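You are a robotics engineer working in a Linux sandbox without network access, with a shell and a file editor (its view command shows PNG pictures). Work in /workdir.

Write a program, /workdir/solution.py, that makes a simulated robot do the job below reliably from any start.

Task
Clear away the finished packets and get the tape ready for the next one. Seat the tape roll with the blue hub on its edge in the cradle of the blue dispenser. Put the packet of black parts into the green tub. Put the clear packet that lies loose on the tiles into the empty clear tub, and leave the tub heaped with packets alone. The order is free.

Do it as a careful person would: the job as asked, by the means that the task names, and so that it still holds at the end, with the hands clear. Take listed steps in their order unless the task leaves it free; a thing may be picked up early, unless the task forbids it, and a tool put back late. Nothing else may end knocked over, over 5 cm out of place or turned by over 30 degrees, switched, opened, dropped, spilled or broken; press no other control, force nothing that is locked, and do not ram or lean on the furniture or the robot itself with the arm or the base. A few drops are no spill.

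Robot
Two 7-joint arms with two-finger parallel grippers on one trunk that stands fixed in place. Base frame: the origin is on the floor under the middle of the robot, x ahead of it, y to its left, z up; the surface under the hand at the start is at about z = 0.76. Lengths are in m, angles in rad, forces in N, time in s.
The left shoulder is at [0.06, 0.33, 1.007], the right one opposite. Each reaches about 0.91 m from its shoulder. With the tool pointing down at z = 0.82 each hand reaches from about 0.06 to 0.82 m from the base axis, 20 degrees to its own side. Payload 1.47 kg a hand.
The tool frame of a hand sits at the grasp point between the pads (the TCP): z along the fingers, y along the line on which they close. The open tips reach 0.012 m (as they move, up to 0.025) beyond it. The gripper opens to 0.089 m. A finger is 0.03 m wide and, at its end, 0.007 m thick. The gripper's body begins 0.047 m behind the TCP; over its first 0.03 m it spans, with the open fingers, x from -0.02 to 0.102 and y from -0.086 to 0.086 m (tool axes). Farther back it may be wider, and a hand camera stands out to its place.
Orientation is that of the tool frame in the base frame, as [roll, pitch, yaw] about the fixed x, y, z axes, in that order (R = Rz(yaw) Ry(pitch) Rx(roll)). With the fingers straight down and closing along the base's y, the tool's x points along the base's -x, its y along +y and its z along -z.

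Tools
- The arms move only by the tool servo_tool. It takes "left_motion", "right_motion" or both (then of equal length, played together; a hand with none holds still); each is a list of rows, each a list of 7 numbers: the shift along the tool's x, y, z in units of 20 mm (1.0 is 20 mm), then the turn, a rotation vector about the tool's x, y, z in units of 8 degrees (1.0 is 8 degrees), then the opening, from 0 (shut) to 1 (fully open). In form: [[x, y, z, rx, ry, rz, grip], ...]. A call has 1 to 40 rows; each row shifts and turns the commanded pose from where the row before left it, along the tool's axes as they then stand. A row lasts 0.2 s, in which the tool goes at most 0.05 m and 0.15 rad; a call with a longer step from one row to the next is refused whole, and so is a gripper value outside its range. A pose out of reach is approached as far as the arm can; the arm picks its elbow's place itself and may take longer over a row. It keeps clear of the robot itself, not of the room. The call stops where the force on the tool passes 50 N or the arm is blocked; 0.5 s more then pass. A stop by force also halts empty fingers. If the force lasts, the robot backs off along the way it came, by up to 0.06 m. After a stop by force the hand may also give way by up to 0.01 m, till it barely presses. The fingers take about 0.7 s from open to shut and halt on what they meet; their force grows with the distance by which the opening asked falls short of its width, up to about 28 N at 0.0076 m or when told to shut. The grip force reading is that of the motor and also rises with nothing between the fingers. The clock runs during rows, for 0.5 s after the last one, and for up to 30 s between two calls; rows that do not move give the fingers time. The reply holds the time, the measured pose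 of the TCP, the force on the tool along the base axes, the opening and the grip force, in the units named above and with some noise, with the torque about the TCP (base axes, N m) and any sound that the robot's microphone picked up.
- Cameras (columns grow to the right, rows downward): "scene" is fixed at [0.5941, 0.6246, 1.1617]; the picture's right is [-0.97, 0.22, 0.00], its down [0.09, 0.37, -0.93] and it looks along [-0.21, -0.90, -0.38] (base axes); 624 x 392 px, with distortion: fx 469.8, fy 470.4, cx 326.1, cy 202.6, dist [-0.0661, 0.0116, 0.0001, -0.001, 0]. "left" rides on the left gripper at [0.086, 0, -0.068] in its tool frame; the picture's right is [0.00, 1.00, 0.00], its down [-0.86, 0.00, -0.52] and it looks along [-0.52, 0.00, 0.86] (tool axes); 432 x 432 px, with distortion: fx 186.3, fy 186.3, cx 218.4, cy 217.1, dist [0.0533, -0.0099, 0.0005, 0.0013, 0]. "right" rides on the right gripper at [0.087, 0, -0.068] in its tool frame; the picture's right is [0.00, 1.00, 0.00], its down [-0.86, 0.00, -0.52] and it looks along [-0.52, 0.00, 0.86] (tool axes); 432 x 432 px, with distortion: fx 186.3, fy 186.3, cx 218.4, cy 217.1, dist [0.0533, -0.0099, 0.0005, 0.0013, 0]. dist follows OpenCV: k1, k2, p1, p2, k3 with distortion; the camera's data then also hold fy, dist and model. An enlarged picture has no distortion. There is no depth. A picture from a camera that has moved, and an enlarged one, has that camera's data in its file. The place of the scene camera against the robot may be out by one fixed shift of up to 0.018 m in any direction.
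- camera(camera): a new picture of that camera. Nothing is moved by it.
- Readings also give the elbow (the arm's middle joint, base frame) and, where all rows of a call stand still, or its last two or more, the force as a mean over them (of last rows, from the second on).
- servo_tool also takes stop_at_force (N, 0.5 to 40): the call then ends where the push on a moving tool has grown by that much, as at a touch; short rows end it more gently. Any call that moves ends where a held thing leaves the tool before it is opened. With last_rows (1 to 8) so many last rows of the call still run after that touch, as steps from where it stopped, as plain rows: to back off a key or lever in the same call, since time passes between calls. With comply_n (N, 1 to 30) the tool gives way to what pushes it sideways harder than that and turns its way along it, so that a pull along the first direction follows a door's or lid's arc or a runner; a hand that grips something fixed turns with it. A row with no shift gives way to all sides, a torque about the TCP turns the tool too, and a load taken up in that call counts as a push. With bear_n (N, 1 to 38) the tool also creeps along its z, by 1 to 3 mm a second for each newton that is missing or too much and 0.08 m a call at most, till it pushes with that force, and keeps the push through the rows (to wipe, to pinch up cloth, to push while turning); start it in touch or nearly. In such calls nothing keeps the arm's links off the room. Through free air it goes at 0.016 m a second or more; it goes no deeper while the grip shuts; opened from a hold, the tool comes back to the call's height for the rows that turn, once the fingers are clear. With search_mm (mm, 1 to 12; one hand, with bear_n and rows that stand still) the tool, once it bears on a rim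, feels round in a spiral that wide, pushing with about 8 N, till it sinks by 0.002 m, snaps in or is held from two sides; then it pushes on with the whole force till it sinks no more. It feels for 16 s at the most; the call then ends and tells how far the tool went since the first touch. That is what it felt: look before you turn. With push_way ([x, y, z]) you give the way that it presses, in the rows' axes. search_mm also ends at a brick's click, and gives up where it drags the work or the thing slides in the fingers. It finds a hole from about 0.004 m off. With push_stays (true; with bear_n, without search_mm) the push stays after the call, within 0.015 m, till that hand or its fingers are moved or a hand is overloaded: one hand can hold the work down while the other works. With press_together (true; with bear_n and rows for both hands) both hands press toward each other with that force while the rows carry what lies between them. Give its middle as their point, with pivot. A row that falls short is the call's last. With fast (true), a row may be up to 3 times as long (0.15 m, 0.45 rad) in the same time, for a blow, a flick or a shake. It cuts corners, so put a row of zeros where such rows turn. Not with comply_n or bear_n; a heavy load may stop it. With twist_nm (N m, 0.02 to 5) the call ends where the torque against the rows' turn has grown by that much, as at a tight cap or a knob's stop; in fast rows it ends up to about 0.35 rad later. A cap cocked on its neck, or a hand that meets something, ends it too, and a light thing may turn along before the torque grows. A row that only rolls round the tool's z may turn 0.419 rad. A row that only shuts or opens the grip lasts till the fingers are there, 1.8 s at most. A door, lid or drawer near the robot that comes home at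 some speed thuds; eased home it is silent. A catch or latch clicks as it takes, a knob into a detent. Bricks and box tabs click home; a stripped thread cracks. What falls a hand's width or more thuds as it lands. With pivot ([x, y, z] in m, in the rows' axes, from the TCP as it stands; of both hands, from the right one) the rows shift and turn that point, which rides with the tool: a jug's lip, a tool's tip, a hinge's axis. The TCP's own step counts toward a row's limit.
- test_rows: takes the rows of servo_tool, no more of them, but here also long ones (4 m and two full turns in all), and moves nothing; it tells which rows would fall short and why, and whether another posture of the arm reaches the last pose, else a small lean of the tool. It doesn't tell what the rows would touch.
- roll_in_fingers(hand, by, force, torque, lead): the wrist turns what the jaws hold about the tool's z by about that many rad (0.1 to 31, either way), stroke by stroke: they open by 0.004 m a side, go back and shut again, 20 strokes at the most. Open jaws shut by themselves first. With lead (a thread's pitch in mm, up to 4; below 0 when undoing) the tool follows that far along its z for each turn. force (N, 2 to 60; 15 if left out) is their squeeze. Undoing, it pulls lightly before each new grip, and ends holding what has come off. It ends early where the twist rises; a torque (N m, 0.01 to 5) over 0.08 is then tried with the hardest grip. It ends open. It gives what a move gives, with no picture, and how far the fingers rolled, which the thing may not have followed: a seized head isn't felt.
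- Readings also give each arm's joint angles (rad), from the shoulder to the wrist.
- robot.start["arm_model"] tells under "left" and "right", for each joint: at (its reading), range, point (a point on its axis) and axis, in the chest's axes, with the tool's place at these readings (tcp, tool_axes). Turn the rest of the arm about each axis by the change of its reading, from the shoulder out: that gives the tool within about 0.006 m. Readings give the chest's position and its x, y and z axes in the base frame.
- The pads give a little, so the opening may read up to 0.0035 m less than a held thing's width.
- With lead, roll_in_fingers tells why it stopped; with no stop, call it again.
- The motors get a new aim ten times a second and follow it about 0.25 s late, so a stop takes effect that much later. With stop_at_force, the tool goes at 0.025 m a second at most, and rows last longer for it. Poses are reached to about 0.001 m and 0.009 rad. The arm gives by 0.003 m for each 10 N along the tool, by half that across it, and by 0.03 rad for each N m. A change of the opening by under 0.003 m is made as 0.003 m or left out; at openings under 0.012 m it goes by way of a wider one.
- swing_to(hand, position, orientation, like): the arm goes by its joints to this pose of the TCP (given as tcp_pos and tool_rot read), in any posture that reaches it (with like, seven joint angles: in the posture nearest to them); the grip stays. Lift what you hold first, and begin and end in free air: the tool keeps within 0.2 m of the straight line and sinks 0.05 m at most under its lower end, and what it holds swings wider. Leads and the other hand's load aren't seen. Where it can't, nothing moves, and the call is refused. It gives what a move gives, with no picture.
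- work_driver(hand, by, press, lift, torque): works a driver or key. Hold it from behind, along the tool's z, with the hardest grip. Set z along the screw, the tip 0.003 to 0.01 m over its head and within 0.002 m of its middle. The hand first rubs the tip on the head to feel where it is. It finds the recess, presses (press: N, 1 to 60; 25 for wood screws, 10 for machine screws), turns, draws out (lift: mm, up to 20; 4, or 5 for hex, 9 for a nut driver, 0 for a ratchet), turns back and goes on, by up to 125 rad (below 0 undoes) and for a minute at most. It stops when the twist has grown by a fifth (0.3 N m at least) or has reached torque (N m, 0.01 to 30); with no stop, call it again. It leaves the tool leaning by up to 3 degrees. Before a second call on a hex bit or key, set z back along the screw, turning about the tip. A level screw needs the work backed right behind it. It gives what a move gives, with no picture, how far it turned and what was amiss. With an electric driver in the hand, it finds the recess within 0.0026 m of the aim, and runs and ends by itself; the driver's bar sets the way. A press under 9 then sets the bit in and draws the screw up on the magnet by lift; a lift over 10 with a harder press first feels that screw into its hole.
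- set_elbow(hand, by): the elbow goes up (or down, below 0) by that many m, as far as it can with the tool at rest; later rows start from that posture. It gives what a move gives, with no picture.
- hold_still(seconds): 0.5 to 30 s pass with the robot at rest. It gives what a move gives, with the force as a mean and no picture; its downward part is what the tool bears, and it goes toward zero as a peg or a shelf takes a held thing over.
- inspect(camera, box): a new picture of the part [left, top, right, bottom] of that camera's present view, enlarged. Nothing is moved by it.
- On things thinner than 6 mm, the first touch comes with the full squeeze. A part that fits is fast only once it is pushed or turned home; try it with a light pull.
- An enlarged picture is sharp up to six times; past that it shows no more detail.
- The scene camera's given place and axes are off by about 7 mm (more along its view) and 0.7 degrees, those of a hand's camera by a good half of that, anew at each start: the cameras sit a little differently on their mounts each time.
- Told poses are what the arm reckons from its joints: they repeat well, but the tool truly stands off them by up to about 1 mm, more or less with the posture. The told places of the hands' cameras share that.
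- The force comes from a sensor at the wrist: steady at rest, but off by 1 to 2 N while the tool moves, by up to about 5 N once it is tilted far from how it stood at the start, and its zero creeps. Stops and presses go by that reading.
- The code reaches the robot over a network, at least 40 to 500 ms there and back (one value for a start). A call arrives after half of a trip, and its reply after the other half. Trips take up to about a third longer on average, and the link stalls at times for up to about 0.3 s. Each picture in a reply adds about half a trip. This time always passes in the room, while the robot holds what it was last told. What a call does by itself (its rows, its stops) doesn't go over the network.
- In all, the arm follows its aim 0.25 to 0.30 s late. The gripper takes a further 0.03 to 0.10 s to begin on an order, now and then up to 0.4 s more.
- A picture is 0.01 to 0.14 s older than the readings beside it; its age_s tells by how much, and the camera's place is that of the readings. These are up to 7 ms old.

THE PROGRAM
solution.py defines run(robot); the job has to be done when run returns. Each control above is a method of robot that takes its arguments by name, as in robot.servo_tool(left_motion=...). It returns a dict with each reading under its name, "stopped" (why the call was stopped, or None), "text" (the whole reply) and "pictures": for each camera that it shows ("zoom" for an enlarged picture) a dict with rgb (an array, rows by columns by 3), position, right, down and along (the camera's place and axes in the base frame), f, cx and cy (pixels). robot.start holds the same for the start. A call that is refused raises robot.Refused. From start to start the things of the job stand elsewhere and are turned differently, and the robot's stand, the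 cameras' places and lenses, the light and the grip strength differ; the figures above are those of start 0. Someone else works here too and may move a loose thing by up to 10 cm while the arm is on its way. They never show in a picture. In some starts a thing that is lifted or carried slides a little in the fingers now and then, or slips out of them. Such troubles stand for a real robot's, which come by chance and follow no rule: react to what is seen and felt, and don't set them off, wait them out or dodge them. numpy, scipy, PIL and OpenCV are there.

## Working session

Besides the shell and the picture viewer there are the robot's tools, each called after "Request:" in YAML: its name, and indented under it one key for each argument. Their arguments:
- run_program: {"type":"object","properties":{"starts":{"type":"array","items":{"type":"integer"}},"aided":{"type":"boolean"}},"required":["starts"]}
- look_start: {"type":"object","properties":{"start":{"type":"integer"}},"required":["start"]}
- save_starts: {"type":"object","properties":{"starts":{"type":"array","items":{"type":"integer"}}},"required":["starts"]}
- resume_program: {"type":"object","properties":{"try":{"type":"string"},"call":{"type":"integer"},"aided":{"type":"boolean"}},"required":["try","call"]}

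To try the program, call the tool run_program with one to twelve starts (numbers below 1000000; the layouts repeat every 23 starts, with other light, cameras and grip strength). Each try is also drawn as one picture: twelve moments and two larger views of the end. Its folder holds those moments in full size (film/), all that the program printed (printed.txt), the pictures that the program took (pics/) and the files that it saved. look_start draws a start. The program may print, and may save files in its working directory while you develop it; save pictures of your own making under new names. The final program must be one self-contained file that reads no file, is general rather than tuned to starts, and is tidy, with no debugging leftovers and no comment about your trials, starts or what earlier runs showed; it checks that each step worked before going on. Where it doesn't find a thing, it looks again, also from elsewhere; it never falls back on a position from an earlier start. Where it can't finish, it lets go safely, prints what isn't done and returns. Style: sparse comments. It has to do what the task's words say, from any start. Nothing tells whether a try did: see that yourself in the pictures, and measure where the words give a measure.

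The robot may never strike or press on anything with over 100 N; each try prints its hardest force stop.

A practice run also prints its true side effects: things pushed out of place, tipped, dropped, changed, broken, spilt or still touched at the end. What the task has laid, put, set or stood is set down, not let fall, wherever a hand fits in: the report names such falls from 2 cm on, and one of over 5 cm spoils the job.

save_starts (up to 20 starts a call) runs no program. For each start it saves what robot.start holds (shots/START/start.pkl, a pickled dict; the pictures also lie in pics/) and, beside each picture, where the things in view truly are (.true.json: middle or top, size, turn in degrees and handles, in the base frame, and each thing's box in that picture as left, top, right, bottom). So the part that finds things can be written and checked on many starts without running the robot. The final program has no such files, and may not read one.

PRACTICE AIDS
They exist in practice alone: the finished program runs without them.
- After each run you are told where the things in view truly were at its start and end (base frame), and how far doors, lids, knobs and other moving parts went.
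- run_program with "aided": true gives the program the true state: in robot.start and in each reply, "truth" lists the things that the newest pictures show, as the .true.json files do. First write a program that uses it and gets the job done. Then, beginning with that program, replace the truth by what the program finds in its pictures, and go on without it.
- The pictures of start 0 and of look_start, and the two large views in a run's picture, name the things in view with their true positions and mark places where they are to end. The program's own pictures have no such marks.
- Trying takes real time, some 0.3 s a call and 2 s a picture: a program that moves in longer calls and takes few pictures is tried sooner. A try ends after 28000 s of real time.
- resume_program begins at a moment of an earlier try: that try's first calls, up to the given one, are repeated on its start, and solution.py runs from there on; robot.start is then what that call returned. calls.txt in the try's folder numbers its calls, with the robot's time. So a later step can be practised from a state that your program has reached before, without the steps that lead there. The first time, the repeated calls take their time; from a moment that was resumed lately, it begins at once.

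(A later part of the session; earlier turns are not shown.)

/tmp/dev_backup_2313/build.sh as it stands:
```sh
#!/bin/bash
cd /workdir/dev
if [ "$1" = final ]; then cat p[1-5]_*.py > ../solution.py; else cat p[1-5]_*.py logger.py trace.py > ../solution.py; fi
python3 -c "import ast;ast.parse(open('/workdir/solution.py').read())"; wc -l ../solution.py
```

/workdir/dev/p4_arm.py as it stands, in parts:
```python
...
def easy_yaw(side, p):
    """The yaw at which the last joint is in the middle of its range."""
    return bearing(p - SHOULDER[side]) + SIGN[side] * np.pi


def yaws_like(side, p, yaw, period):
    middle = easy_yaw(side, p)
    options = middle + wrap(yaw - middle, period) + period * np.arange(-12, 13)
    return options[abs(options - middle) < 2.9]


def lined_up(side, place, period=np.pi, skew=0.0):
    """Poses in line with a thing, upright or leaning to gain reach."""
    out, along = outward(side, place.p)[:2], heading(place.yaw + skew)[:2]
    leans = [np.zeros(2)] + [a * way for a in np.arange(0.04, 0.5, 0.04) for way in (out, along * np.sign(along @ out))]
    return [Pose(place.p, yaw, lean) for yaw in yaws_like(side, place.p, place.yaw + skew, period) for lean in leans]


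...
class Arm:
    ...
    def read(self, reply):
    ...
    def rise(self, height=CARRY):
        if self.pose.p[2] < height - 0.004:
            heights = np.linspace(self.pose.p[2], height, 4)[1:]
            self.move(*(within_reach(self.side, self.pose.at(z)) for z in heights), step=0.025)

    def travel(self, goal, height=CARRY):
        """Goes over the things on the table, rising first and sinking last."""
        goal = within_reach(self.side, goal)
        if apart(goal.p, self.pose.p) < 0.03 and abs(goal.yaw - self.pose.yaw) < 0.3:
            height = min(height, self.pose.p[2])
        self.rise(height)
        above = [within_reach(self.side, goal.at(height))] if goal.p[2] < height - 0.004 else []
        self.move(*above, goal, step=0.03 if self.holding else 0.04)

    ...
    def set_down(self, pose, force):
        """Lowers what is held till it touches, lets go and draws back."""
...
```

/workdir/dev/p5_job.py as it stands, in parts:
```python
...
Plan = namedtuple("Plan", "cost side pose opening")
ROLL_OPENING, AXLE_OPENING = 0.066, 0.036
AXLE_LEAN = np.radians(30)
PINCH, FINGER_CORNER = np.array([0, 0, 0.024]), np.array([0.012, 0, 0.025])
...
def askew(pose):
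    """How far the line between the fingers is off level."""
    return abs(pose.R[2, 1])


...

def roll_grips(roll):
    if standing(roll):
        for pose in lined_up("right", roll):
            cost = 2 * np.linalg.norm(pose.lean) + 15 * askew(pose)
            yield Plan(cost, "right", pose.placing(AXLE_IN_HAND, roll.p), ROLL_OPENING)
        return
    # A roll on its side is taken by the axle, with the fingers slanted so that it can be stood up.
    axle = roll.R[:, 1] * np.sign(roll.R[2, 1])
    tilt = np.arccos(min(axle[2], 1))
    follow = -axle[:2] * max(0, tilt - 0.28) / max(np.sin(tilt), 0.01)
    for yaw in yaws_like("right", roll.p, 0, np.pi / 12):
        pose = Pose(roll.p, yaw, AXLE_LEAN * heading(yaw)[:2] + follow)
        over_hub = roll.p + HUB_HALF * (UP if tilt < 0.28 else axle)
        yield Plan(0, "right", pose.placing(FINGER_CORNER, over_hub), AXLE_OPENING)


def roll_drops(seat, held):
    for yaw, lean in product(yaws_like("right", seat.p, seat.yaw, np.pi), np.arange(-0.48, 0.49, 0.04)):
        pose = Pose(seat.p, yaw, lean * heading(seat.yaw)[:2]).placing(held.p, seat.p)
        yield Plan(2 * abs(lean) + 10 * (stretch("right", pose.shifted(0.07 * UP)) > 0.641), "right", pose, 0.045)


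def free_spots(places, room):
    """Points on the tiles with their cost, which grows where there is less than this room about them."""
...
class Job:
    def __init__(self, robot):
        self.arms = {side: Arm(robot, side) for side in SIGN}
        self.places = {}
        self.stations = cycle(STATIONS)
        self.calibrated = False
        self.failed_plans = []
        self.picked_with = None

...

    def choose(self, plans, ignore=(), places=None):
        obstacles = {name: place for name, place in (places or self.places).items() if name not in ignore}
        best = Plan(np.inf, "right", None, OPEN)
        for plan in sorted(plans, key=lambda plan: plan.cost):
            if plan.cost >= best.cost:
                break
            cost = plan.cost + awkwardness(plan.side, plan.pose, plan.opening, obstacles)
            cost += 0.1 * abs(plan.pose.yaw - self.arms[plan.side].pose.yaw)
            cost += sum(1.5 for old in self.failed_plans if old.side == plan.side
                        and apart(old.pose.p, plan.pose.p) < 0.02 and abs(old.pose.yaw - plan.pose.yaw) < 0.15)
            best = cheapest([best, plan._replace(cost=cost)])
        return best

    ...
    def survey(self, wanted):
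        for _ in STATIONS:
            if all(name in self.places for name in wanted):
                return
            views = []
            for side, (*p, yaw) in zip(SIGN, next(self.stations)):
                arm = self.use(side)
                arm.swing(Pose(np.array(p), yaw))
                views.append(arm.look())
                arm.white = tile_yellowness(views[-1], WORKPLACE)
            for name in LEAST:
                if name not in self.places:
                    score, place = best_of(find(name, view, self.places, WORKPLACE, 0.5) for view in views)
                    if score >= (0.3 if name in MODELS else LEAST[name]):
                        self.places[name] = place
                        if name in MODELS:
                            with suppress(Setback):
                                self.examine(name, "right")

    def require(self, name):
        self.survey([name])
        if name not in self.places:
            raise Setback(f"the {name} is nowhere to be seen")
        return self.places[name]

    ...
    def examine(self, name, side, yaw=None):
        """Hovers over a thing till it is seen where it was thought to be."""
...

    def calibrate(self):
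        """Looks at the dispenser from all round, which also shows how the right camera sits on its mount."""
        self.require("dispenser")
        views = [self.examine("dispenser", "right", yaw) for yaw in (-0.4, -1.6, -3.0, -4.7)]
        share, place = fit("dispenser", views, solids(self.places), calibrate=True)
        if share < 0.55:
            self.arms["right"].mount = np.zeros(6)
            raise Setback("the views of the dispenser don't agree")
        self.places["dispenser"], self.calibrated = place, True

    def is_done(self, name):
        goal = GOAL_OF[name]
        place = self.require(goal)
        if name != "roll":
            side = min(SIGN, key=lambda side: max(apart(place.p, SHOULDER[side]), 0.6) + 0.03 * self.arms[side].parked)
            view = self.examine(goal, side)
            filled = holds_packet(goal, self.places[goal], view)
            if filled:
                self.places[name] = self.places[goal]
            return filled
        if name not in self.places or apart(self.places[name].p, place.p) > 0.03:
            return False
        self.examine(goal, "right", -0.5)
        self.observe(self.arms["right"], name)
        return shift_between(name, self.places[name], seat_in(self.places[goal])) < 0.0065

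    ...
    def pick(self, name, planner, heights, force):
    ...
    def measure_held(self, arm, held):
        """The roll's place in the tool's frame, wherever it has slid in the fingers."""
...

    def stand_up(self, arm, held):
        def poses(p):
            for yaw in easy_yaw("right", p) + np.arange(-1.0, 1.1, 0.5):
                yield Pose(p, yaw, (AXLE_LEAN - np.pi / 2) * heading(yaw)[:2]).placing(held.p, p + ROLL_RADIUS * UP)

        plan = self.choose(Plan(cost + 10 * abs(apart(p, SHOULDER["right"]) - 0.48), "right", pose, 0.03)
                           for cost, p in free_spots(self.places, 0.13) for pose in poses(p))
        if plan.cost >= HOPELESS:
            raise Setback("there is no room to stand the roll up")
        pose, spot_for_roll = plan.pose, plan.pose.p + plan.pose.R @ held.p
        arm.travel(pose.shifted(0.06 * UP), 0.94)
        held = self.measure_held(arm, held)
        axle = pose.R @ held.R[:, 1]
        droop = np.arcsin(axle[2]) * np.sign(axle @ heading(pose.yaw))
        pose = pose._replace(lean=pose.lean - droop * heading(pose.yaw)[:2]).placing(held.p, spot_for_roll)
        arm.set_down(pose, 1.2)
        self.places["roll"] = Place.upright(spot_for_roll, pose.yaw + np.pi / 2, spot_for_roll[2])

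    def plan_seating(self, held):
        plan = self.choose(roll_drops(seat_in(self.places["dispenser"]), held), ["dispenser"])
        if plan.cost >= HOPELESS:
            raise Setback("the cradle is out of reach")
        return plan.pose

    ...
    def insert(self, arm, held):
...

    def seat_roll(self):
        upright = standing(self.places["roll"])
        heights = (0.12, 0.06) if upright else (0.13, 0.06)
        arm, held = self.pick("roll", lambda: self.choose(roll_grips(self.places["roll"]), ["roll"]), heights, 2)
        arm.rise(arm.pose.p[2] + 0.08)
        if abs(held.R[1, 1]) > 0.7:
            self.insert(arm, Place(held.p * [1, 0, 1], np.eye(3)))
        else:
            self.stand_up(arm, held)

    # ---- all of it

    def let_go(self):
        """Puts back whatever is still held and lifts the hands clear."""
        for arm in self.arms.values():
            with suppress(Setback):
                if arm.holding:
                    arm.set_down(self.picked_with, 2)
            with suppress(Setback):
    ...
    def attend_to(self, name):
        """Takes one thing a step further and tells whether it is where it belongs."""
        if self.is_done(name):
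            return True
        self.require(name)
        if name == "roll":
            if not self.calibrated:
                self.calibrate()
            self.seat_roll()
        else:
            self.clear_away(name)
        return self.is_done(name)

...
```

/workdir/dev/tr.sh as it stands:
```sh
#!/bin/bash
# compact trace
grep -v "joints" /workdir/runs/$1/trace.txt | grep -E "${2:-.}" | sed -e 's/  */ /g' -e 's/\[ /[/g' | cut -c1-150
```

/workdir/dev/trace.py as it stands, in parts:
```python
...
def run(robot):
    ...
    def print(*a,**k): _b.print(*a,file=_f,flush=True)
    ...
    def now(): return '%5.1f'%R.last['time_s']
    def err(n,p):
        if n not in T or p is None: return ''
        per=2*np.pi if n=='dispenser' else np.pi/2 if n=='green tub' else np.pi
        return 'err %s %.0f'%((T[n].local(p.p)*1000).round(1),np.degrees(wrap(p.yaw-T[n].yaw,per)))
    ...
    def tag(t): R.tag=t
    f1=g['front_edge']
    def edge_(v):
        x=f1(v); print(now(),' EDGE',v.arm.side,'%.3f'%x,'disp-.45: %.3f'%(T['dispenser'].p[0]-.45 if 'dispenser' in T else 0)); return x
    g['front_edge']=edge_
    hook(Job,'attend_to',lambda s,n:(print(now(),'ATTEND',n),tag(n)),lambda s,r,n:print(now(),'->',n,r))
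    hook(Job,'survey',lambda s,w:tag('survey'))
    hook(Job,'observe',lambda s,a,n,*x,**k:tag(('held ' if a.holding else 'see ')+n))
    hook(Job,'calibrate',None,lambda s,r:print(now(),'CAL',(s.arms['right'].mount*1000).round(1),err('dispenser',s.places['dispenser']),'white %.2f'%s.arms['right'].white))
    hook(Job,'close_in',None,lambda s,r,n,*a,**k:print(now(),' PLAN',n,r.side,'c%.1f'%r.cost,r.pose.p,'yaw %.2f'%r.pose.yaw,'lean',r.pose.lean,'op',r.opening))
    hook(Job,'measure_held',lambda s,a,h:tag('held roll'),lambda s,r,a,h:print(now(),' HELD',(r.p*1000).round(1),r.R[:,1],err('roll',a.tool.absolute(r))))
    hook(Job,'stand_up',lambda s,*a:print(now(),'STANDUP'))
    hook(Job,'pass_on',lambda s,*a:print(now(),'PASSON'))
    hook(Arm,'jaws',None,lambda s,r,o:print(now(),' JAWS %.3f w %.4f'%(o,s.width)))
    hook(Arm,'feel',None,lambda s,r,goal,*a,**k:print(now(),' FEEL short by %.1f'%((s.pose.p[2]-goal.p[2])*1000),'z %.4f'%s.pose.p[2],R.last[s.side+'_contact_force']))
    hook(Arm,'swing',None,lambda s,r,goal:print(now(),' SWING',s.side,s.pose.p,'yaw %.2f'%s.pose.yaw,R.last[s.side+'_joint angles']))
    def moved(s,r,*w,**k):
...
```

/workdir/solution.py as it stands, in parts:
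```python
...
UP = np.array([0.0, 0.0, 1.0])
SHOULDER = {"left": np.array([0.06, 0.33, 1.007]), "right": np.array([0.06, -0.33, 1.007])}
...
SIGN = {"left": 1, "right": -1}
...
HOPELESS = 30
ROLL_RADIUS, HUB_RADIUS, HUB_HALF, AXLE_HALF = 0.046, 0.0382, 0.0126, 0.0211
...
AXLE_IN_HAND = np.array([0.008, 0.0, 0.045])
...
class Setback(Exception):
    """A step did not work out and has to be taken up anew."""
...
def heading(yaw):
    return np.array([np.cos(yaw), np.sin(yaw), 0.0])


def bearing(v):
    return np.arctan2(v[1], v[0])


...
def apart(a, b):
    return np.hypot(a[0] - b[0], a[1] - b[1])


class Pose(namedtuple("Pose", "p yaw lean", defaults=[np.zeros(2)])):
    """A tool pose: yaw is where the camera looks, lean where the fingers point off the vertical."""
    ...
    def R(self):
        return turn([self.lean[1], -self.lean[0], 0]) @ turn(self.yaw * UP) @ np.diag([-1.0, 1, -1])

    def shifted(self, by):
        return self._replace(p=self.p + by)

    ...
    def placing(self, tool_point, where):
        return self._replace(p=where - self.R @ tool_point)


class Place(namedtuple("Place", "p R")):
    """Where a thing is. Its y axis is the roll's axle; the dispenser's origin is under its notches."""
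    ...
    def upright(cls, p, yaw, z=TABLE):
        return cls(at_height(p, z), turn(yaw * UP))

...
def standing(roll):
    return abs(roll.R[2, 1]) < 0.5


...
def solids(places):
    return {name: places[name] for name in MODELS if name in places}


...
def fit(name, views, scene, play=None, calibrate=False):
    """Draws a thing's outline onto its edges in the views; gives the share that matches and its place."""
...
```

View /workdir/runs/019_start26/film.png

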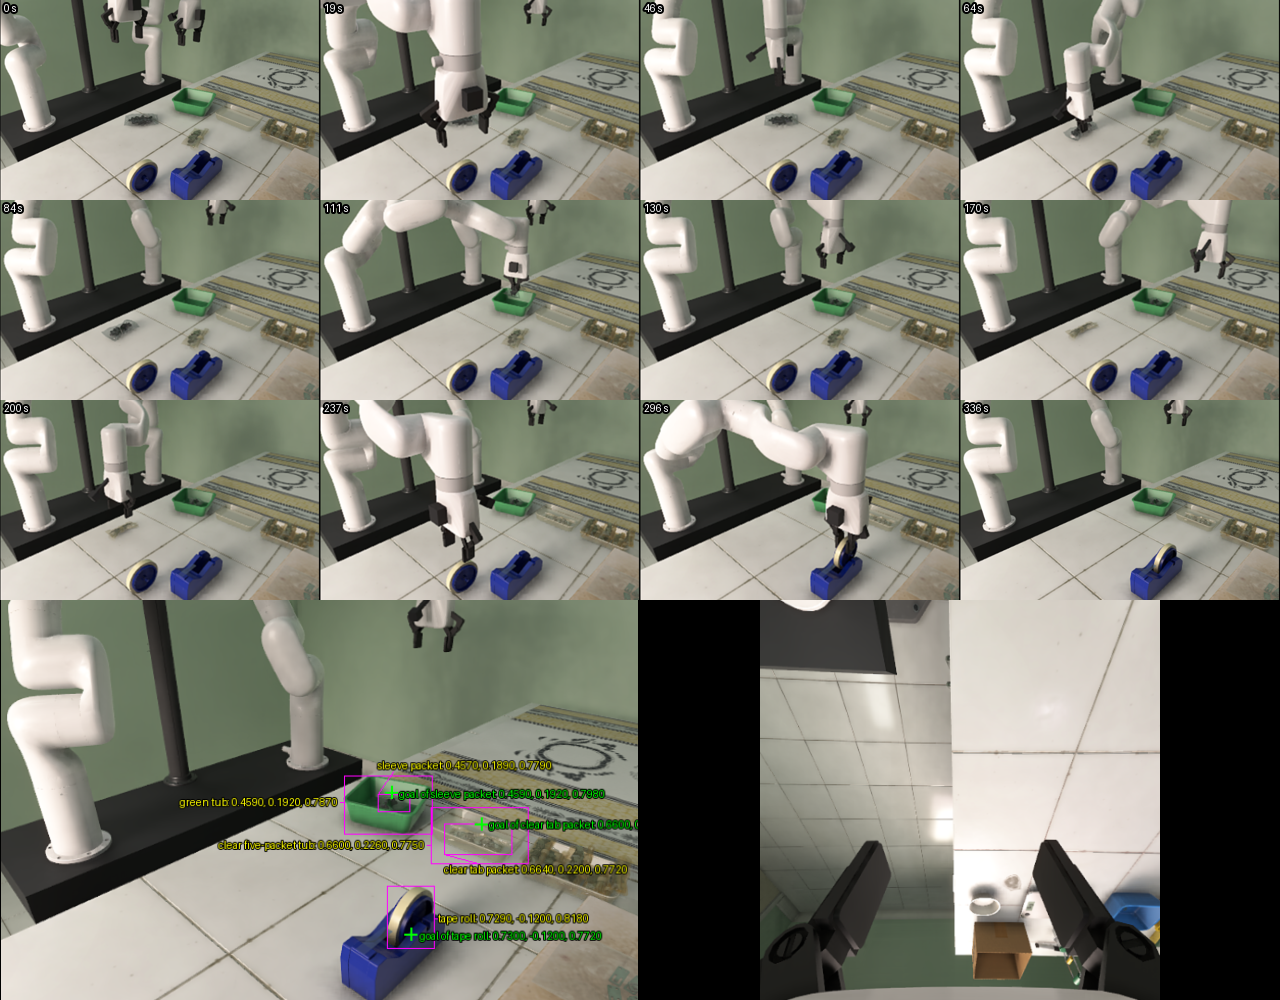

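```bash
cd /workdir/dev && python3 - <<'EOF'
def sub(f,a,b,n=1):
    s=open(f).read(); assert s.count(a)>=1,(f,a); open(f,'w').write(s.replace(a,b) if n==0 else s.replace(a,b,n))
J='p5_job.py'
sub('p4_arm.py','step=0.03 if self.holding else 0.04','step=0.012 if self.holding else 0.04')
sub(J,'''def roll_grips(roll):
    if standing(roll):
        for pose in lined_up("right", roll):
            cost = 2 * np.linalg.norm(pose.lean) + 15 * askew(pose)
            yield Plan(cost, "right", pose.placing(AXLE_IN_HAND, roll.p), ROLL_OPENING)
        return
''','''def roll_grips(side, roll):
    detour = 4 * (side == "left")
    if standing(roll):
        for pose in lined_up(side, roll):
            cost = detour + 2 * np.linalg.norm(pose.lean) + 15 * askew(pose)
            yield Plan(cost, side, pose.placing(AXLE_IN_HAND, roll.p), ROLL_OPENING)
        return
''')
sub(J,'for yaw in yaws_like("right", roll.p, 0, np.pi / 12):','for yaw in yaws_like(side, roll.p, 0, np.pi / 12):')
sub(J,'yield Plan(0, "right", pose.placing(FINGER_CORNER, over_hub), AXLE_OPENING)','yield Plan(detour, side, pose.placing(FINGER_CORNER, over_hub), AXLE_OPENING)')
sub(J,'''        self.calibrated = False
''','')
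sub(J,'''    def choose(self, plans''','''    def nearest(self, name):
        def effort(side):
            return max(apart(self.places[name].p, SHOULDER[side]), 0.6) + 0.03 * self.arms[side].parked

        return min(SIGN, key=effort)

    def choose(self, plans''')
sub(J,'self.examine(name, "right")\n','self.examine(name, self.nearest(name))\n')
s=open(J).read()
a=s.index('    def calibrate(self):'); b=s.index('    def is_done(')
s=s[:a]+'''    def calibrate(self, side):
        """Looks at a thing from all round, which also shows how the hand's camera sits on its mount."""
        arm, name = self.arms[side], "dispenser" if side == "right" else "roll"
        if arm.mount.any():
            return
        self.require(name)
        views = [self.examine(name, side, SIGN[side] * yaw) for yaw in (0.4, 1.6, 3.0, 4.7)]
        share, place = fit(name, views, solids(self.places), calibrate=True)
        if share < 0.55:
            arm.mount = np.zeros(6)
            raise Setback(f"the views of the {name} don't agree")
        self.places[name] = place

'''+s[b:]
a=s.index('    def stand_up('); b=s.index('    def plan_seating(')
s=s[:a]+'''    def stand_up(self, arm, held):
        """Sets the roll on its edge where the right hand can take it from above."""
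        lean = 0.0 if gripped_by_faces(held) else AXLE_LEAN - np.pi / 2

        def plans():
            for cost, p in free_spots(self.places, 0.13):
                cost += 10 * abs(apart(p, SHOULDER[arm.side]) - 0.48) + 30 * max(0, apart(p, SHOULDER["right"]) - 0.6)
                for yaw in easy_yaw(arm.side, p) + np.arange(-1.0, 1.1, 0.5):
                    pose = Pose(p, yaw, lean * heading(yaw)[:2])
                    yield Plan(cost, arm.side, pose.placing(held.p, p + ROLL_RADIUS * UP), 0.03)

        plan = self.choose(plans())
        if plan.cost >= HOPELESS:
            raise Setback("there is no room to stand the roll up")
        pose, target = plan.pose, plan.pose.p + plan.pose.R @ held.p
        arm.travel(pose.shifted(0.06 * UP), 0.94)
        held = self.measure_held(arm, held)
        axle = pose.R @ held.R[:, 1]
        droop = np.arcsin(axle[2]) * (axle @ heading(pose.yaw))
        arm.set_down(pose._replace(lean=pose.lean - droop * heading(pose.yaw)[:2]).placing(held.p, target), 1.2)
        self.places["roll"] = Place.upright(target, bearing(axle) - np.pi / 2, target[2])

'''+s[b:]
a=s.index('    def seat_roll('); b=s.index('    # ---- all of it')
s=s[:a]+'''    def plan_roll(self):
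        return self.choose([plan for side in SIGN for plan in roll_grips(side, self.places["roll"])], ["roll"])

    def seat_roll(self):
        self.calibrate("right")
        self.calibrate(self.plan_roll().side)
        arm, held = self.pick("roll", self.plan_roll, (0.125, 0.06), 2)
        arm.rise(arm.pose.p[2] + 0.08)
        if arm.side == "right" and gripped_by_faces(held):
            self.insert(arm, Place(held.p * [1, 0, 1], np.eye(3)))
        else:
            self.stand_up(arm, held)

'''+s[b:]
open(J,'w').write(s)
sub(J,'''def roll_drops(''','''def gripped_by_faces(held):
    return abs(held.R[1, 1]) > 0.7


def roll_drops(''')
sub(J,'''            side = min(SIGN, key=lambda side: max(apart(place.p, SHOULDER[side]), 0.6) + 0.03 * self.arms[side].parked)
            view = self.examine(goal, side)
''','''            view = self.examine(goal, self.nearest(goal))
''')
sub(J,'''            if not self.calibrated:
                self.calibrate()
''','')
sub(J,'            self.calibrate()\n','            self.calibrate("right")\n')
sub('trace.py',"""lambda s,r:print(now(),'CAL',(s.arms['right'].mount*1000).round(1),err('dispenser',s.places['dispenser']),'white %.2f'%s.arms['right'].white))""","""lambda s,r,sd:print(now(),'CAL',sd,(s.arms[sd].mount*1000).round(1),err('dispenser',s.places.get('dispenser')),err('roll',s.places.get('roll')),'white %.2f'%s.arms[sd].white))""")
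EOF
./build.sh; cat >> ../solution.py <<'EOF'

# dev test: lay the roll on the left side (flat on odd tests), then go on as usual
_sr=Job.seat_roll; _done=[]
def _forced(self):
    if _done: return _sr(self)
    _done.append(1)
    arm,held=self.pick("roll", self.plan_roll, (0.125, 0.06), 2); arm.rise(0.95)
    best=min(((c+3*abs(apart(p,SHOULDER['left'])-0.55),tuple(p)) for c,p in free_spots(self.places,0.13)))
    p=np.array(best[1]); flat=self.places['green tub'].p[1]>0.09
    pose=Pose(p,-3.0,np.array([0,-0.5]) if flat else np.zeros(2)).placing(held.p,p+0.047*UP)
    arm.set_down(pose,1.5)
    globals()['roll_grips']=lambda side,roll,f=roll_grips:(pl._replace(cost=pl.cost+(8 if side=='right' and apart(roll.p,p)<0.09 and not self.arms['left'].mount.any() or side=='right' and len(_done)<2 else 0)) for pl in f(side,roll))
    su=Job.stand_up
    def su2(s,a,h): su(s,a,h); _done.append(1)
    Job.stand_up=su2
Job.seat_roll=_forced
GOAL_OF={k:GOAL_OF[k] for k in GOAL_OF}
EOF
```

```text
1336 ../solution.py
```

Request:
run_program:
  starts: [27,30,32]
  aided: true

```text
start 27: the program ran to its end; ended at 323 s after 165 calls; force stops 0; side effects: none; picture: runs/020_start27/film.png
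truly, at the start (base frame, m): tape roll middle [0.59, -0.203, 0.806], turned 58.0 degrees; tape dispenser cradle top [0.68, -0.17, 0.772], turned -90.0 degrees; sleeve packet middle [0.38, -0.289, 0.774], turned -40.0 degrees; green tub middle [0.377, -0.003, 0.787], turned -98.0 degrees; clear tab packet middle [0.56, -0.053, 0.769], turned 166.0 degrees; clear five-packet tub middle [0.567, 0.128, 0.775], turned -169.0 degrees; blue tape dispenser middle [0.68, -0.202, 0.798], turned -90.0 degrees
truly, at the end (base frame, m): tape roll middle [0.68, -0.169, 0.818], turned -90.0 degrees; tape dispenser cradle top [0.68, -0.17, 0.772], turned -90.0 degrees; sleeve packet middle [0.378, 0.002, 0.778]; green tub middle [0.377, -0.003, 0.787], turned -98.0 degrees; clear tab packet middle [0.561, 0.131, 0.772]; clear five-packet tub middle [0.567, 0.128, 0.775], turned -169.0 degrees
322.9 Done: both packets are in their tubs and the roll is seated.
322.9 END cpu 17

start 30: the program ran to its end; ended at 350 s after 170 calls; force stops 0; side effects: none; picture: runs/020_start30/film.png
truly, at the start (base frame, m): tape roll middle [0.603, -0.129, 0.806], turned 114.0 degrees; tape dispenser cradle top [0.73, -0.12, 0.772], turned -90.0 degrees; sleeve packet middle [0.365, -0.066, 0.774], turned 43.0 degrees; green tub middle [0.381, 0.207, 0.787], turned -109.0 degrees; clear tab packet middle [0.681, 0.017, 0.769], turned 75.0 degrees; clear five-packet tub middle [0.561, 0.149, 0.775], turned 2.0 degrees; brown tab packet middle [0.787, 0.215, 0.795], turned -83.0 degrees
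truly, at the end (base frame, m): tape roll middle [0.73, -0.119, 0.818], turned 90.0 degrees; tape dispenser cradle top [0.73, -0.12, 0.772], turned -90.0 degrees; sleeve packet middle [0.382, 0.208, 0.778]; green tub middle [0.381, 0.207, 0.787], turned -109.0 degrees; clear tab packet middle [0.561, 0.151, 0.772]; clear five-packet tub middle [0.563, 0.148, 0.775], turned 2.0 degrees
174.9 MOVED roll [ 0.381 -0.105  0.801] [ 0.374 -0.064  0.781] at see roll
349.7 Done: both packets are in their tubs and the roll is seated.
349.7 END cpu 16

start 32: the program ran to its end; ended at 280 s after 145 calls; force stops 0; side effects: none; picture: runs/020_start32/film.png
truly, at the start (base frame, m): tape roll middle [0.591, -0.445, 0.806], turned -1.0 degrees; tape dispenser cradle top [0.73, -0.22, 0.772], turned -90.0 degrees; sleeve packet middle [0.422, -0.313, 0.774], turned 53.0 degrees; green tub middle [0.422, 0.112, 0.787], turned 84.0 degrees; clear tab packet middle [0.601, -0.105, 0.769], turned -105.0 degrees; clear five-packet tub middle [0.632, 0.111, 0.775], turned 29.0 degrees; brown tab packet middle [0.787, 0.115, 0.795], turned -83.0 degrees; brown tab packet middle [0.795, 0.123, 0.77], turned 91.0 degrees; brown tab packet middle [0.806, 0.122, 0.782], turned -87.0 degrees; brown tab packet middle [0.848, 0.147, 0.791], turned -82.0 degrees; clear eight-packet tub middle [0.848, 0.124, 0.775], turned -89.0 degrees; brown tab packet middle [0.851, 0.124, 0.77], turned -89.0 degrees; tape strip middle [0.73, -0.302, 0.836], turned -90.0 degrees
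truly, at the end (base frame, m): tape roll middle [0.731, -0.22, 0.818], turned -90.0 degrees; tape dispenser cradle top [0.73, -0.22, 0.772], turned -90.0 degrees; sleeve packet middle [0.423, 0.114, 0.779]; green tub middle [0.423, 0.112, 0.787], turned 84.0 degrees; clear tab packet middle [0.628, 0.107, 0.773]; clear five-packet tub middle [0.632, 0.11, 0.775], turned 29.0 degrees
truly, parts that move: carton flap turns from 0 (shut) to 80 (open) degrees: -0.1 at the start, -0.1 to -0.1 on the way, -0.1 at the end; top left drawer slides from 0 (shut) to 380 (open) mm: 0 at the start, 0 to 0 on the way, 0 at the end
 50.3 MOVED black packet [ 0.422 -0.313  0.76 ] [ 0.466 -0.297  0.76 ] at see black packet
 52.4 MOVED black packet [ 0.466 -0.297  0.76 ] [ 0.477 -0.292  0.76 ] at see black packet
 52.4 black packet: the black packet has moved
178.9 roll: stopped in row 5 (right hand): the held thing left the tool; the commanded pose is now the measured one
280.0 Done: both packets are in their tubs and the roll is seated.
280.0 END cpu 15
```

```bash
cd /workdir/dev && for r in 27 30 32; do echo "== $r"; ./tr.sh 020_start$r 'roll|CAL|JAWS|FEEL|HELD|STAND|SHORT' | awk '/ATTEND roll/{p=1} p' | grep -v "find roll r z0.9" | head -48 | cut -c1-118; done
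```

```text
== 27
135.3 ATTEND roll
147.7 PLAN roll right c0.0 [0.586 -0.21 0.851] yaw -2.13 lean [0. 0.] op 0.066
151.8 FEEL short by -0.1 z 0.8507 [0.1, -0.3, 0.6]
151.8 find roll r z0.85 #26 0.97 [0.59 -0.203 0.807] 58 err [-0.6 0. 0.6] -0
154.2 JAWS 0.000 w 0.0248
165.2 FEEL short by 14.6 z 0.8501 [0.0, -0.7, 0.6]
167.8 JAWS 0.047 w 0.0473
170.6 -> roll False
170.6 ATTEND roll
185.6 find roll l z1.06 #28 0.74 [0.375 -0.242 0.792] 8 err [-6.5 -12.1 -13.7] -0
185.6 find roll r z1.06 #28 0.51 [0.386 -0.228 0.813] 7 err [5.6 -0.2 7.4] -1
191.3 CAL right [-2.8 0.1 3.2 0.6 1.5 1.2] err [0.4 -0. 0. ] -0 err [0. -0.6 -0.7] -0 white 0.10
201.4 find roll l z0.96 #31 0.91 [0.379 -0.227 0.803] 8 err [-0.9 1.8 -3. ] 0
205.5 find roll l z0.96 #32 0.87 [0.379 -0.231 0.805] 8 err [-1.3 -1.4 -1.3] 0
209.1 find roll l z0.96 #33 0.98 [0.382 -0.231 0.803] 8 err [1.8 -2.4 -3. ] 0
213.1 find roll l z0.96 #34 0.87 [0.383 -0.228 0.805] 8 err [3.1 1.1 -1.4] 0
213.1 CAL left [-3.4 1.2 1.6 1.9 4.6 3.5] err [0.4 -0. 0. ] -0 err [0.9 0. -3.2] 0 white 0.10
216.9 find roll l z0.97 #35 0.97 [0.381 -0.229 0.803] 8 err [1.1 -0.3 -2.8] 0
219.0 find roll l z0.91 #36 0.99 [0.381 -0.229 0.804] 8 err [1. -0.4 -2.3] 0
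219.0 PLAN roll left c4.8 [0.373 -0.23 0.849] yaw 3.28 lean [0. 0.] op 0.066
223.0 FEEL short by -0.4 z 0.8483 [-0.3, -0.1, 0.3]
223.0 find roll l z0.85 #37 0.98 [0.381 -0.229 0.804] 8 err [1. -0.4 -2. ] 0
225.4 JAWS 0.000 w 0.0252
227.5 STANDUP
229.1 HELD [7.5 -0.7 44.5] [0.002 -0.999 -0.033] err [1.1 0.2 -1.6] -0
235.0 FEEL short by 13.4 z 0.8489 [-0.4, -0.3, 0.6]
237.7 JAWS 0.047 w 0.0473
241.3 -> roll False
241.3 ATTEND roll
241.3 CAL right [-2.8 0.1 3.2 0.6 1.5 1.2] err [0.4 -0. 0. ] -0 err [-0. 0. 0.] -0 white 0.10
241.3 CAL right [-2.8 0.1 3.2 0.6 1.5 1.2] err [0.4 -0. 0. ] -0 err [-0. 0. 0.] -0 white 0.10
253.0 PLAN roll right c0.0 [0.372 -0.23 0.851] yaw -3.20 lean [0. 0.] op 0.066
257.9 FEEL short by -0.1 z 0.8513 [-0.1, -0.4, 0.2]
257.9 find roll r z0.85 #41 0.98 [0.38 -0.23 0.807] -3 err [-0.5 -0.4 0.8] -0
260.3 JAWS 0.000 w 0.0252
271.7 HELD [9.1 0.4 44.5] [-0. 1. -0.002] err [0.3 -0.7 0.6] -0
277.3 FEEL short by -0.1 z 0.8874 [0.3, -0.4, -0.1]
280.3 FEEL short by 8.6 z 0.8631 [-0.1, -0.9, 0.7]
282.1 JAWS 0.045 w 0.0451
291.9 -> roll True
307.4 ATTEND roll
317.1 -> roll True
322.9 PRINT Done: both packets are in their tubs and the roll is seated.
== 30
140.8 ATTEND roll
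152.0 PLAN roll right c0.0 [0.599 -0.121 0.851] yaw -4.31 lean [0. 0.] op 0.066
156.5 FEEL short by -0.5 z 0.8506 [0.1, -0.3, -0.5]
156.5 find roll r z0.85 #26 0.97 [0.602 -0.129 0.807] -247 err [0.7 0.8 1.1] -1
159.1 JAWS 0.000 w 0.0249
170.6 FEEL short by 12.5 z 0.8435 [0.1, -0.3, 0.1]
173.4 JAWS 0.047 w 0.0471
174.9 PRINT MOVED roll [0.381 -0.105 0.801] [0.374 -0.064 0.781] at see roll
176.4 -> roll False
176.4 ATTEND roll
192.3 find roll l z1.06 #28 0.60 [0.376 -0.061 0.78 ] 43 err [-2.6 -2.4 -1.2] 38
192.3 find roll r z1.06 #28 0.74 [0.368 -0.057 0.775] 12 err [4.9 -7.2 -6.2] 7
196.0 CAL right [2.4 -0.3 3.9 -1.3 -0.1 -0.7] err [0.9 0.2 0. ] -0 err [-0.5 -0.2 1.3] -0 white 0.13
205.9 find roll l z0.96 #30 0.99 [0.372 -0.063 0.782] 8 err [1.5 -1.4 1.1] 3
209.2 find roll l z0.96 #31 1.00 [0.373 -0.064 0.782] 7 err [1.4 0.3 1.1] 2
213.8 find roll l z0.96 #32 0.97 [0.375 -0.065 0.782] 3 err [-0.5 0.6 0.7] -2
218.1 find roll l z0.96 #33 1.00 [0.375 -0.062 0.781] 6 err [-1.1 -1.6 0.4] 1
218.1 CAL left [-1.2 1.2 1.8 3.6 0.2 0.2] err [0.9 0.2 0. ] -0 err [0.2 -0.7 0.1] 1 white 0.15
221.2 find roll l z0.95 #34 0.96 [0.374 -0.063 0.781] 6 err [0.2 -1.4 -0.2] 1
223.3 find roll l z0.88 #35 0.96 [0.374 -0.063 0.781] 5 err [0.3 -1.1 0. ] 0
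223.3 PLAN roll left c4.0 [0.374 -0.061 0.821] yaw 4.45 lean [-0.136 -0.506] op 0.036
229.8 FEEL short by 8.0 z 0.8213 [-0.3, 0.3, 0.4]
232.9 JAWS 0.000 w 0.0072
235.0 STANDUP
242.2 HELD [18.1 0. 37.1] [-0.275 -0.026 -0.961] err [0.4 1.3 -0.6] -4
248.6 FEEL short by 14.3 z 0.7984 [-0.6, 0.7, -0.3]
251.7 JAWS 0.029 w 0.0289
255.2 -> roll False
255.2 ATTEND roll
255.2 CAL right [2.4 -0.3 3.9 -1.3 -0.1 -0.7] err [0.9 0.2 0. ] -0 err [1. -0.2 0. ] -2 white 0.13
255.2 CAL right [2.4 -0.3 3.9 -1.3 -0.1 -0.7] err [0.9 0.2 0. ] -0 err [1. -0.2 0. ] -2 white 0.13
272.4 PLAN roll right c0.0 [0.378 -0.013 0.851] yaw -4.55 lean [0. 0.] op 0.066
276.7 FEEL short by -0.2 z 0.8512 [0.3, 0.3, -0.1]
276.7 find roll r z0.85 #39 0.97 [0.38 -0.021 0.807] -261 err [-0.3 0.3 0.9] -1
279.4 JAWS 0.000 w 0.0249
292.1 HELD [8.4 -0. 44.7] [-0.006 1. 0.017] err [-0.4 0.6 0.8] 0
300.4 FEEL short by -0.0 z 0.8885 [0.4, 0.1, -1.0]
304.9 FEEL short by 8.5 z 0.8640 [0.6, 0.3, 0.2]
306.5 JAWS 0.045 w 0.0452
316.8 -> roll True
333.6 ATTEND roll
343.3 SHORT right [0.726 -0.172 0.96 ] yaw -0.50 [0. 0.] e 0.003 a 0.00 [0.12, 0.934, 0.295, 0.681, -0.237, 1.548, -2.
343.3 -> roll True
349.7 PRINT Done: both packets are in their tubs and the roll is seated.
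== 32
160.5 ATTEND roll
170.1 PLAN roll right c0.0 [0.583 -0.445 0.851] yaw -3.17 lean [0. 0.] op 0.066
174.4 FEEL short by 0.3 z 0.8511 [0.7, -0.2, -0.4]
174.4 find roll r z0.85 #30 0.95 [0.591 -0.445 0.806] -1 err [0.3 -0.1 0.4] -0
177.1 JAWS 0.000 w 0.0253
178.9 PRINT roll: stopped in row 5 (right hand): the held thing left the tool; the commanded pose is now the measured 
180.8 JAWS 0.030 w 0.0299
182.2 ATTEND roll
195.8 find roll l z1.06 #32 0.00 [0.73 -0.219 0.818] -270 err [132.9 234.2 12. ] -87
195.8 find roll r z1.06 #32 0.59 [0.584 -0.451 0.799] -3 err [-1.2 -5.4 -7.2] -0
199.6 CAL right [-1.5 -5.3 0.9 5.3 5.4 -1.6] err [0.9 0. 0. ] 0 err [0.5 0.8 -0.4] 0 white 0.08
199.6 CAL right [-1.5 -5.3 0.9 5.3 5.4 -1.6] err [0.9 0. 0. ] 0 err [0.5 0.8 -0.4] 0 white 0.08
204.7 PLAN roll right c0.0 [0.577 -0.445 0.851] yaw -3.19 lean [0. 0.] op 0.066
208.9 FEEL short by -1.4 z 0.8496 [0.9, 0.2, -0.2]
208.9 find roll r z0.85 #36 0.95 [0.585 -0.445 0.806] -3 err [0.2 0.6 0.4] 0
211.5 JAWS 0.000 w 0.0253
223.2 HELD [7.5 0.7 45.4] [0.002 1. -0.007] err [-1. -0.2 -0.3] 0
229.7 FEEL short by 0.3 z 0.8887 [0.3, -0.1, -0.7]
236.2 FEEL short by 7.0 z 0.8624 [0.4, -0.3, -0.1]
237.9 JAWS 0.045 w 0.0449
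248.0 -> roll True
263.4 ATTEND roll
273.4 SHORT right [0.742 -0.267 0.96 ] yaw -0.50 [0. 0.] e 0.003 a 0.01 [0.009, 0.93, 0.229, 0.691, -0.187, 1.539, -2.
273.4 -> roll True
280.0 PRINT Done: both packets are in their tubs and the roll is seated.
```

```bash
cd /workdir/dev && cat build.sh && ./build.sh final && wc -l p*.py ../solution.py && cat p1_head.py p2_view.py
```

```text
#!/bin/bash
cd /workdir/dev
if [ "$1" = final ]; then cat p[1-5]_*.py > ../solution.py; else cat p[1-5]_*.py logger.py trace.py > ../solution.py; fi
python3 -c "import ast;ast.parse(open('/workdir/solution.py').read())"; wc -l ../solution.py
1246 ../solution.py
   129 p1_head.py
    83 p2_view.py
   156 p3_flat.py
   233 p3_solid.py
   225 p4_arm.py
   420 p5_job.py
  1246 ../solution.py
  2492 total
"""Clears two packets into their tubs and seats a tape roll in its dispenser."""
from collections import namedtuple
from contextlib import suppress
from functools import lru_cache
from itertools import cycle, product

import cv2
import numpy as np
from scipy.spatial.transform import Rotation

TABLE, STAND_EDGE, FAR_EDGE = 0.76, 0.21, 0.86
UP = np.array([0.0, 0.0, 1.0])
SHOULDER = {"left": np.array([0.06, 0.33, 1.007]), "right": np.array([0.06, -0.33, 1.007])}
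PARKING = {"left": np.array([0.3, 0.58, 1.08]), "right": np.array([0.3, -0.58, 1.08])}
OTHER = {"left": "right", "right": "left"}
SIGN = {"left": 1, "right": -1}
OPEN = 0.089
CARRY = 0.915
HOPELESS = 30

ROLL_RADIUS, HUB_RADIUS, HUB_HALF, AXLE_HALF = 0.046, 0.0382, 0.0126, 0.0211
SEAT = TABLE + 0.058
AXLE_IN_HAND = np.array([0.008, 0.0, 0.045])

# Length along the thing's heading, width, height.
SIZE = {
    "black packet": (0.132, 0.078, 0.030),
    "clear packet": (0.128, 0.062, 0.020),
    "green tub": (0.162, 0.162, 0.055),
    "clear tub": (0.169, 0.123, 0.030),
}
GOAL_OF = {"black packet": "green tub", "clear packet": "clear tub", "roll": "dispenser"}
# The least score at which a thing counts as seen.
LEAST = {"dispenser": 0.45, "roll": 0.5, "green tub": 0.4, "clear tub": 0.44, "black packet": 0.42, "clear packet": 0.3}


class Setback(Exception):
    """A step did not work out and has to be taken up anew."""


def unit(v):
    return np.asarray(v, float) / np.linalg.norm(v)


def heading(yaw):
    return np.array([np.cos(yaw), np.sin(yaw), 0.0])


def bearing(v):
    return np.arctan2(v[1], v[0])


def turn(rotvec):
    return cv2.Rodrigues(np.asarray(rotvec, float))[0]


def wrap(angle, period):
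    return (angle + period / 2) % period - period / 2


def at_height(p, z):
    return np.array([p[0], p[1], z])


def apart(a, b):
    return np.hypot(a[0] - b[0], a[1] - b[1])


class Pose(namedtuple("Pose", "p yaw lean", defaults=[np.zeros(2)])):
    """A tool pose: yaw is where the camera looks, lean where the fingers point off the vertical."""

    @property
    def R(self):
        return turn([self.lean[1], -self.lean[0], 0]) @ turn(self.yaw * UP) @ np.diag([-1.0, 1, -1])

    def shifted(self, by):
        return self._replace(p=self.p + by)

    def at(self, z):
        return self._replace(p=at_height(self.p, z))

    def placing(self, tool_point, where):
        return self._replace(p=where - self.R @ tool_point)


class Place(namedtuple("Place", "p R")):
    """Where a thing is. Its y axis is the roll's axle; the dispenser's origin is under its notches."""

    @classmethod
    def upright(cls, p, yaw, z=TABLE):
        return cls(at_height(p, z), turn(yaw * UP))

    @property
    def yaw(self):
        return bearing(self.R[:, 1]) - np.pi / 2

    def world(self, points):
        return self.p + np.asarray(points) @ self.R.T

    def local(self, points):
        return (points - self.p) @ self.R

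    def relative(self, other):
        return Place(self.local(other.p), self.R.T @ other.R)

    def absolute(self, other):
        return Place(self.world(other.p), self.R @ other.R)

    def nudged(self, step):
        return Place(self.world(step[:3]), self.R @ turn(step[3:6]))


def standing(roll):
    return abs(roll.R[2, 1]) < 0.5


def seat_in(dispenser, z=SEAT):
    return Place(at_height(dispenser.p, z), dispenser.R)


def middle_of(name, place):
    return place.world([-0.032, 0, 0.04]) if name == "dispenser" else place.p


def shift_between(name, a, b):
    turned = np.linalg.norm(np.cross(a.R[:, 1], b.R[:, 1]))
    if name == "green tub":
        turned = abs(wrap(a.yaw - b.yaw, np.pi / 2))
    return np.linalg.norm(a.p - b.p) + 0.04 * turned


# ---------------------------------------------------------------- pictures

class View:
    """A picture from a hand's camera, seen through that arm's present estimate of the camera's mount."""

    def __init__(self, picture, arm):
        self.rgb = np.asarray(picture["rgb"], np.float32)
        self.size = np.array(self.rgb.shape[1::-1])
        self.f, self.centre = picture["f"], np.array([picture["cx"], picture["cy"]])
        self.dist = picture.get("dist")
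        axes = np.array([picture["right"], picture["down"], picture["along"]]).T
        self.lens = arm.tool.relative(Place(np.array(picture["position"]), axes))
        self.tool, self.arm, self.width = arm.tool, arm, arm.width
        self.paints = None

    @property
    def camera(self):
        return self.tool.absolute(self.lens.nudged(self.arm.mount))

    def in_camera(self, points):
        return self.camera.local(np.atleast_2d(points))

    def project(self, points):
        q = self.in_camera(points)
        xy = np.clip(q[:, :2] / np.maximum(q[:, 2:], 1e-3), -20, 20)
        if self.dist is not None:
            k1, k2, p1, p2 = self.dist[:4]
            r2 = np.minimum((xy ** 2).sum(1, keepdims=True), 3.0)
            xy = xy * (1 + k1 * r2 + k2 * r2 ** 2 + 2 * (xy @ [p2, p1])[:, None]) + r2 * [p2, p1]
        return self.centre + self.f * xy

    def on_plane(self, pixel, z):
        xy = (np.asarray(pixel, float) - self.centre) / self.f
        if self.dist is not None:
            xy = xy / (1 + self.dist[0] * (xy @ xy))
        camera = self.camera
        ray = camera.R @ [*xy, 1.0]
        return camera.p + ray * (z - camera.p[2]) / min(ray[2], -1e-3)

    def unblocked(self, margin=0.003):
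        """Marks the pixels that the gripper itself doesn't cover."""
        inner, tip = self.width / 2, fingertip(self.width)
        parts = [[(inner - margin, tip + margin), (inner + 0.007 + margin, tip + margin),
                  (inner + 0.018 + margin, -0.01), (inner - margin, -0.03)],
                 [(inner - margin, -0.005), (inner + 0.02 + margin, -0.005), (inner + 0.046 + margin, -0.05),
                  (0.06, -0.07), (0.0, -0.07), (inner - margin, -0.03)]]
        solids = [[(x, side * y, z) for y, z in part for x in (-0.015, 0.015 + margin)]
                  for part in parts for side in (-1, 1)]
        solids.append(list(product((-0.015, 0.038), (-0.1, 0.1), (-0.08, -0.06 + margin))))
        free = np.ones(self.rgb.shape[:2], np.uint8)
        for solid in solids:
            hull = cv2.convexHull(self.project(self.tool.world(solid)).astype(np.int32))
            cv2.fillConvexPoly(free, hull, 0)
        return free

    def clear_of(self, scene):
        """Marks the pixels that neither the gripper nor a thing of the scene covers."""
        taken = cv2.dilate((render(self, scene) != NOTHING).astype(np.uint8), np.ones((5, 5), np.uint8))
        return self.unblocked() * (1 - taken)

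    def from_above(self, grid, z, scene=()):
        """Resamples the picture onto a level plane; also tells where it shows that plane."""
        uv = self.project(grid.points(z)).astype(np.float32).reshape(grid.n, grid.n, 2)
        seen = cv2.remap(self.clear_of(scene), uv[..., 0], uv[..., 1], cv2.INTER_NEAREST)
        return sample(self.rgb, uv), seen > 0


class Grid:
    """A square patch of the table; columns run along x and rows along y."""

    def __init__(self, middle, radius, cell):
        self.cell, self.n = cell, int(2 * radius / cell) + 1
        self.corner = np.array(middle[:2]) - cell * (self.n - 1) / 2
        self.x = self.corner[0] + cell * np.arange(self.n)

    def point(self, column, row):
        return at_height(self.corner + self.cell * np.array([column, row]), TABLE)

    def points(self, z=TABLE):
        rows, columns = np.indices((self.n, self.n)).reshape(2, -1)
        return np.c_[self.corner + self.cell * np.c_[columns, rows], np.full(rows.size, z)]
```

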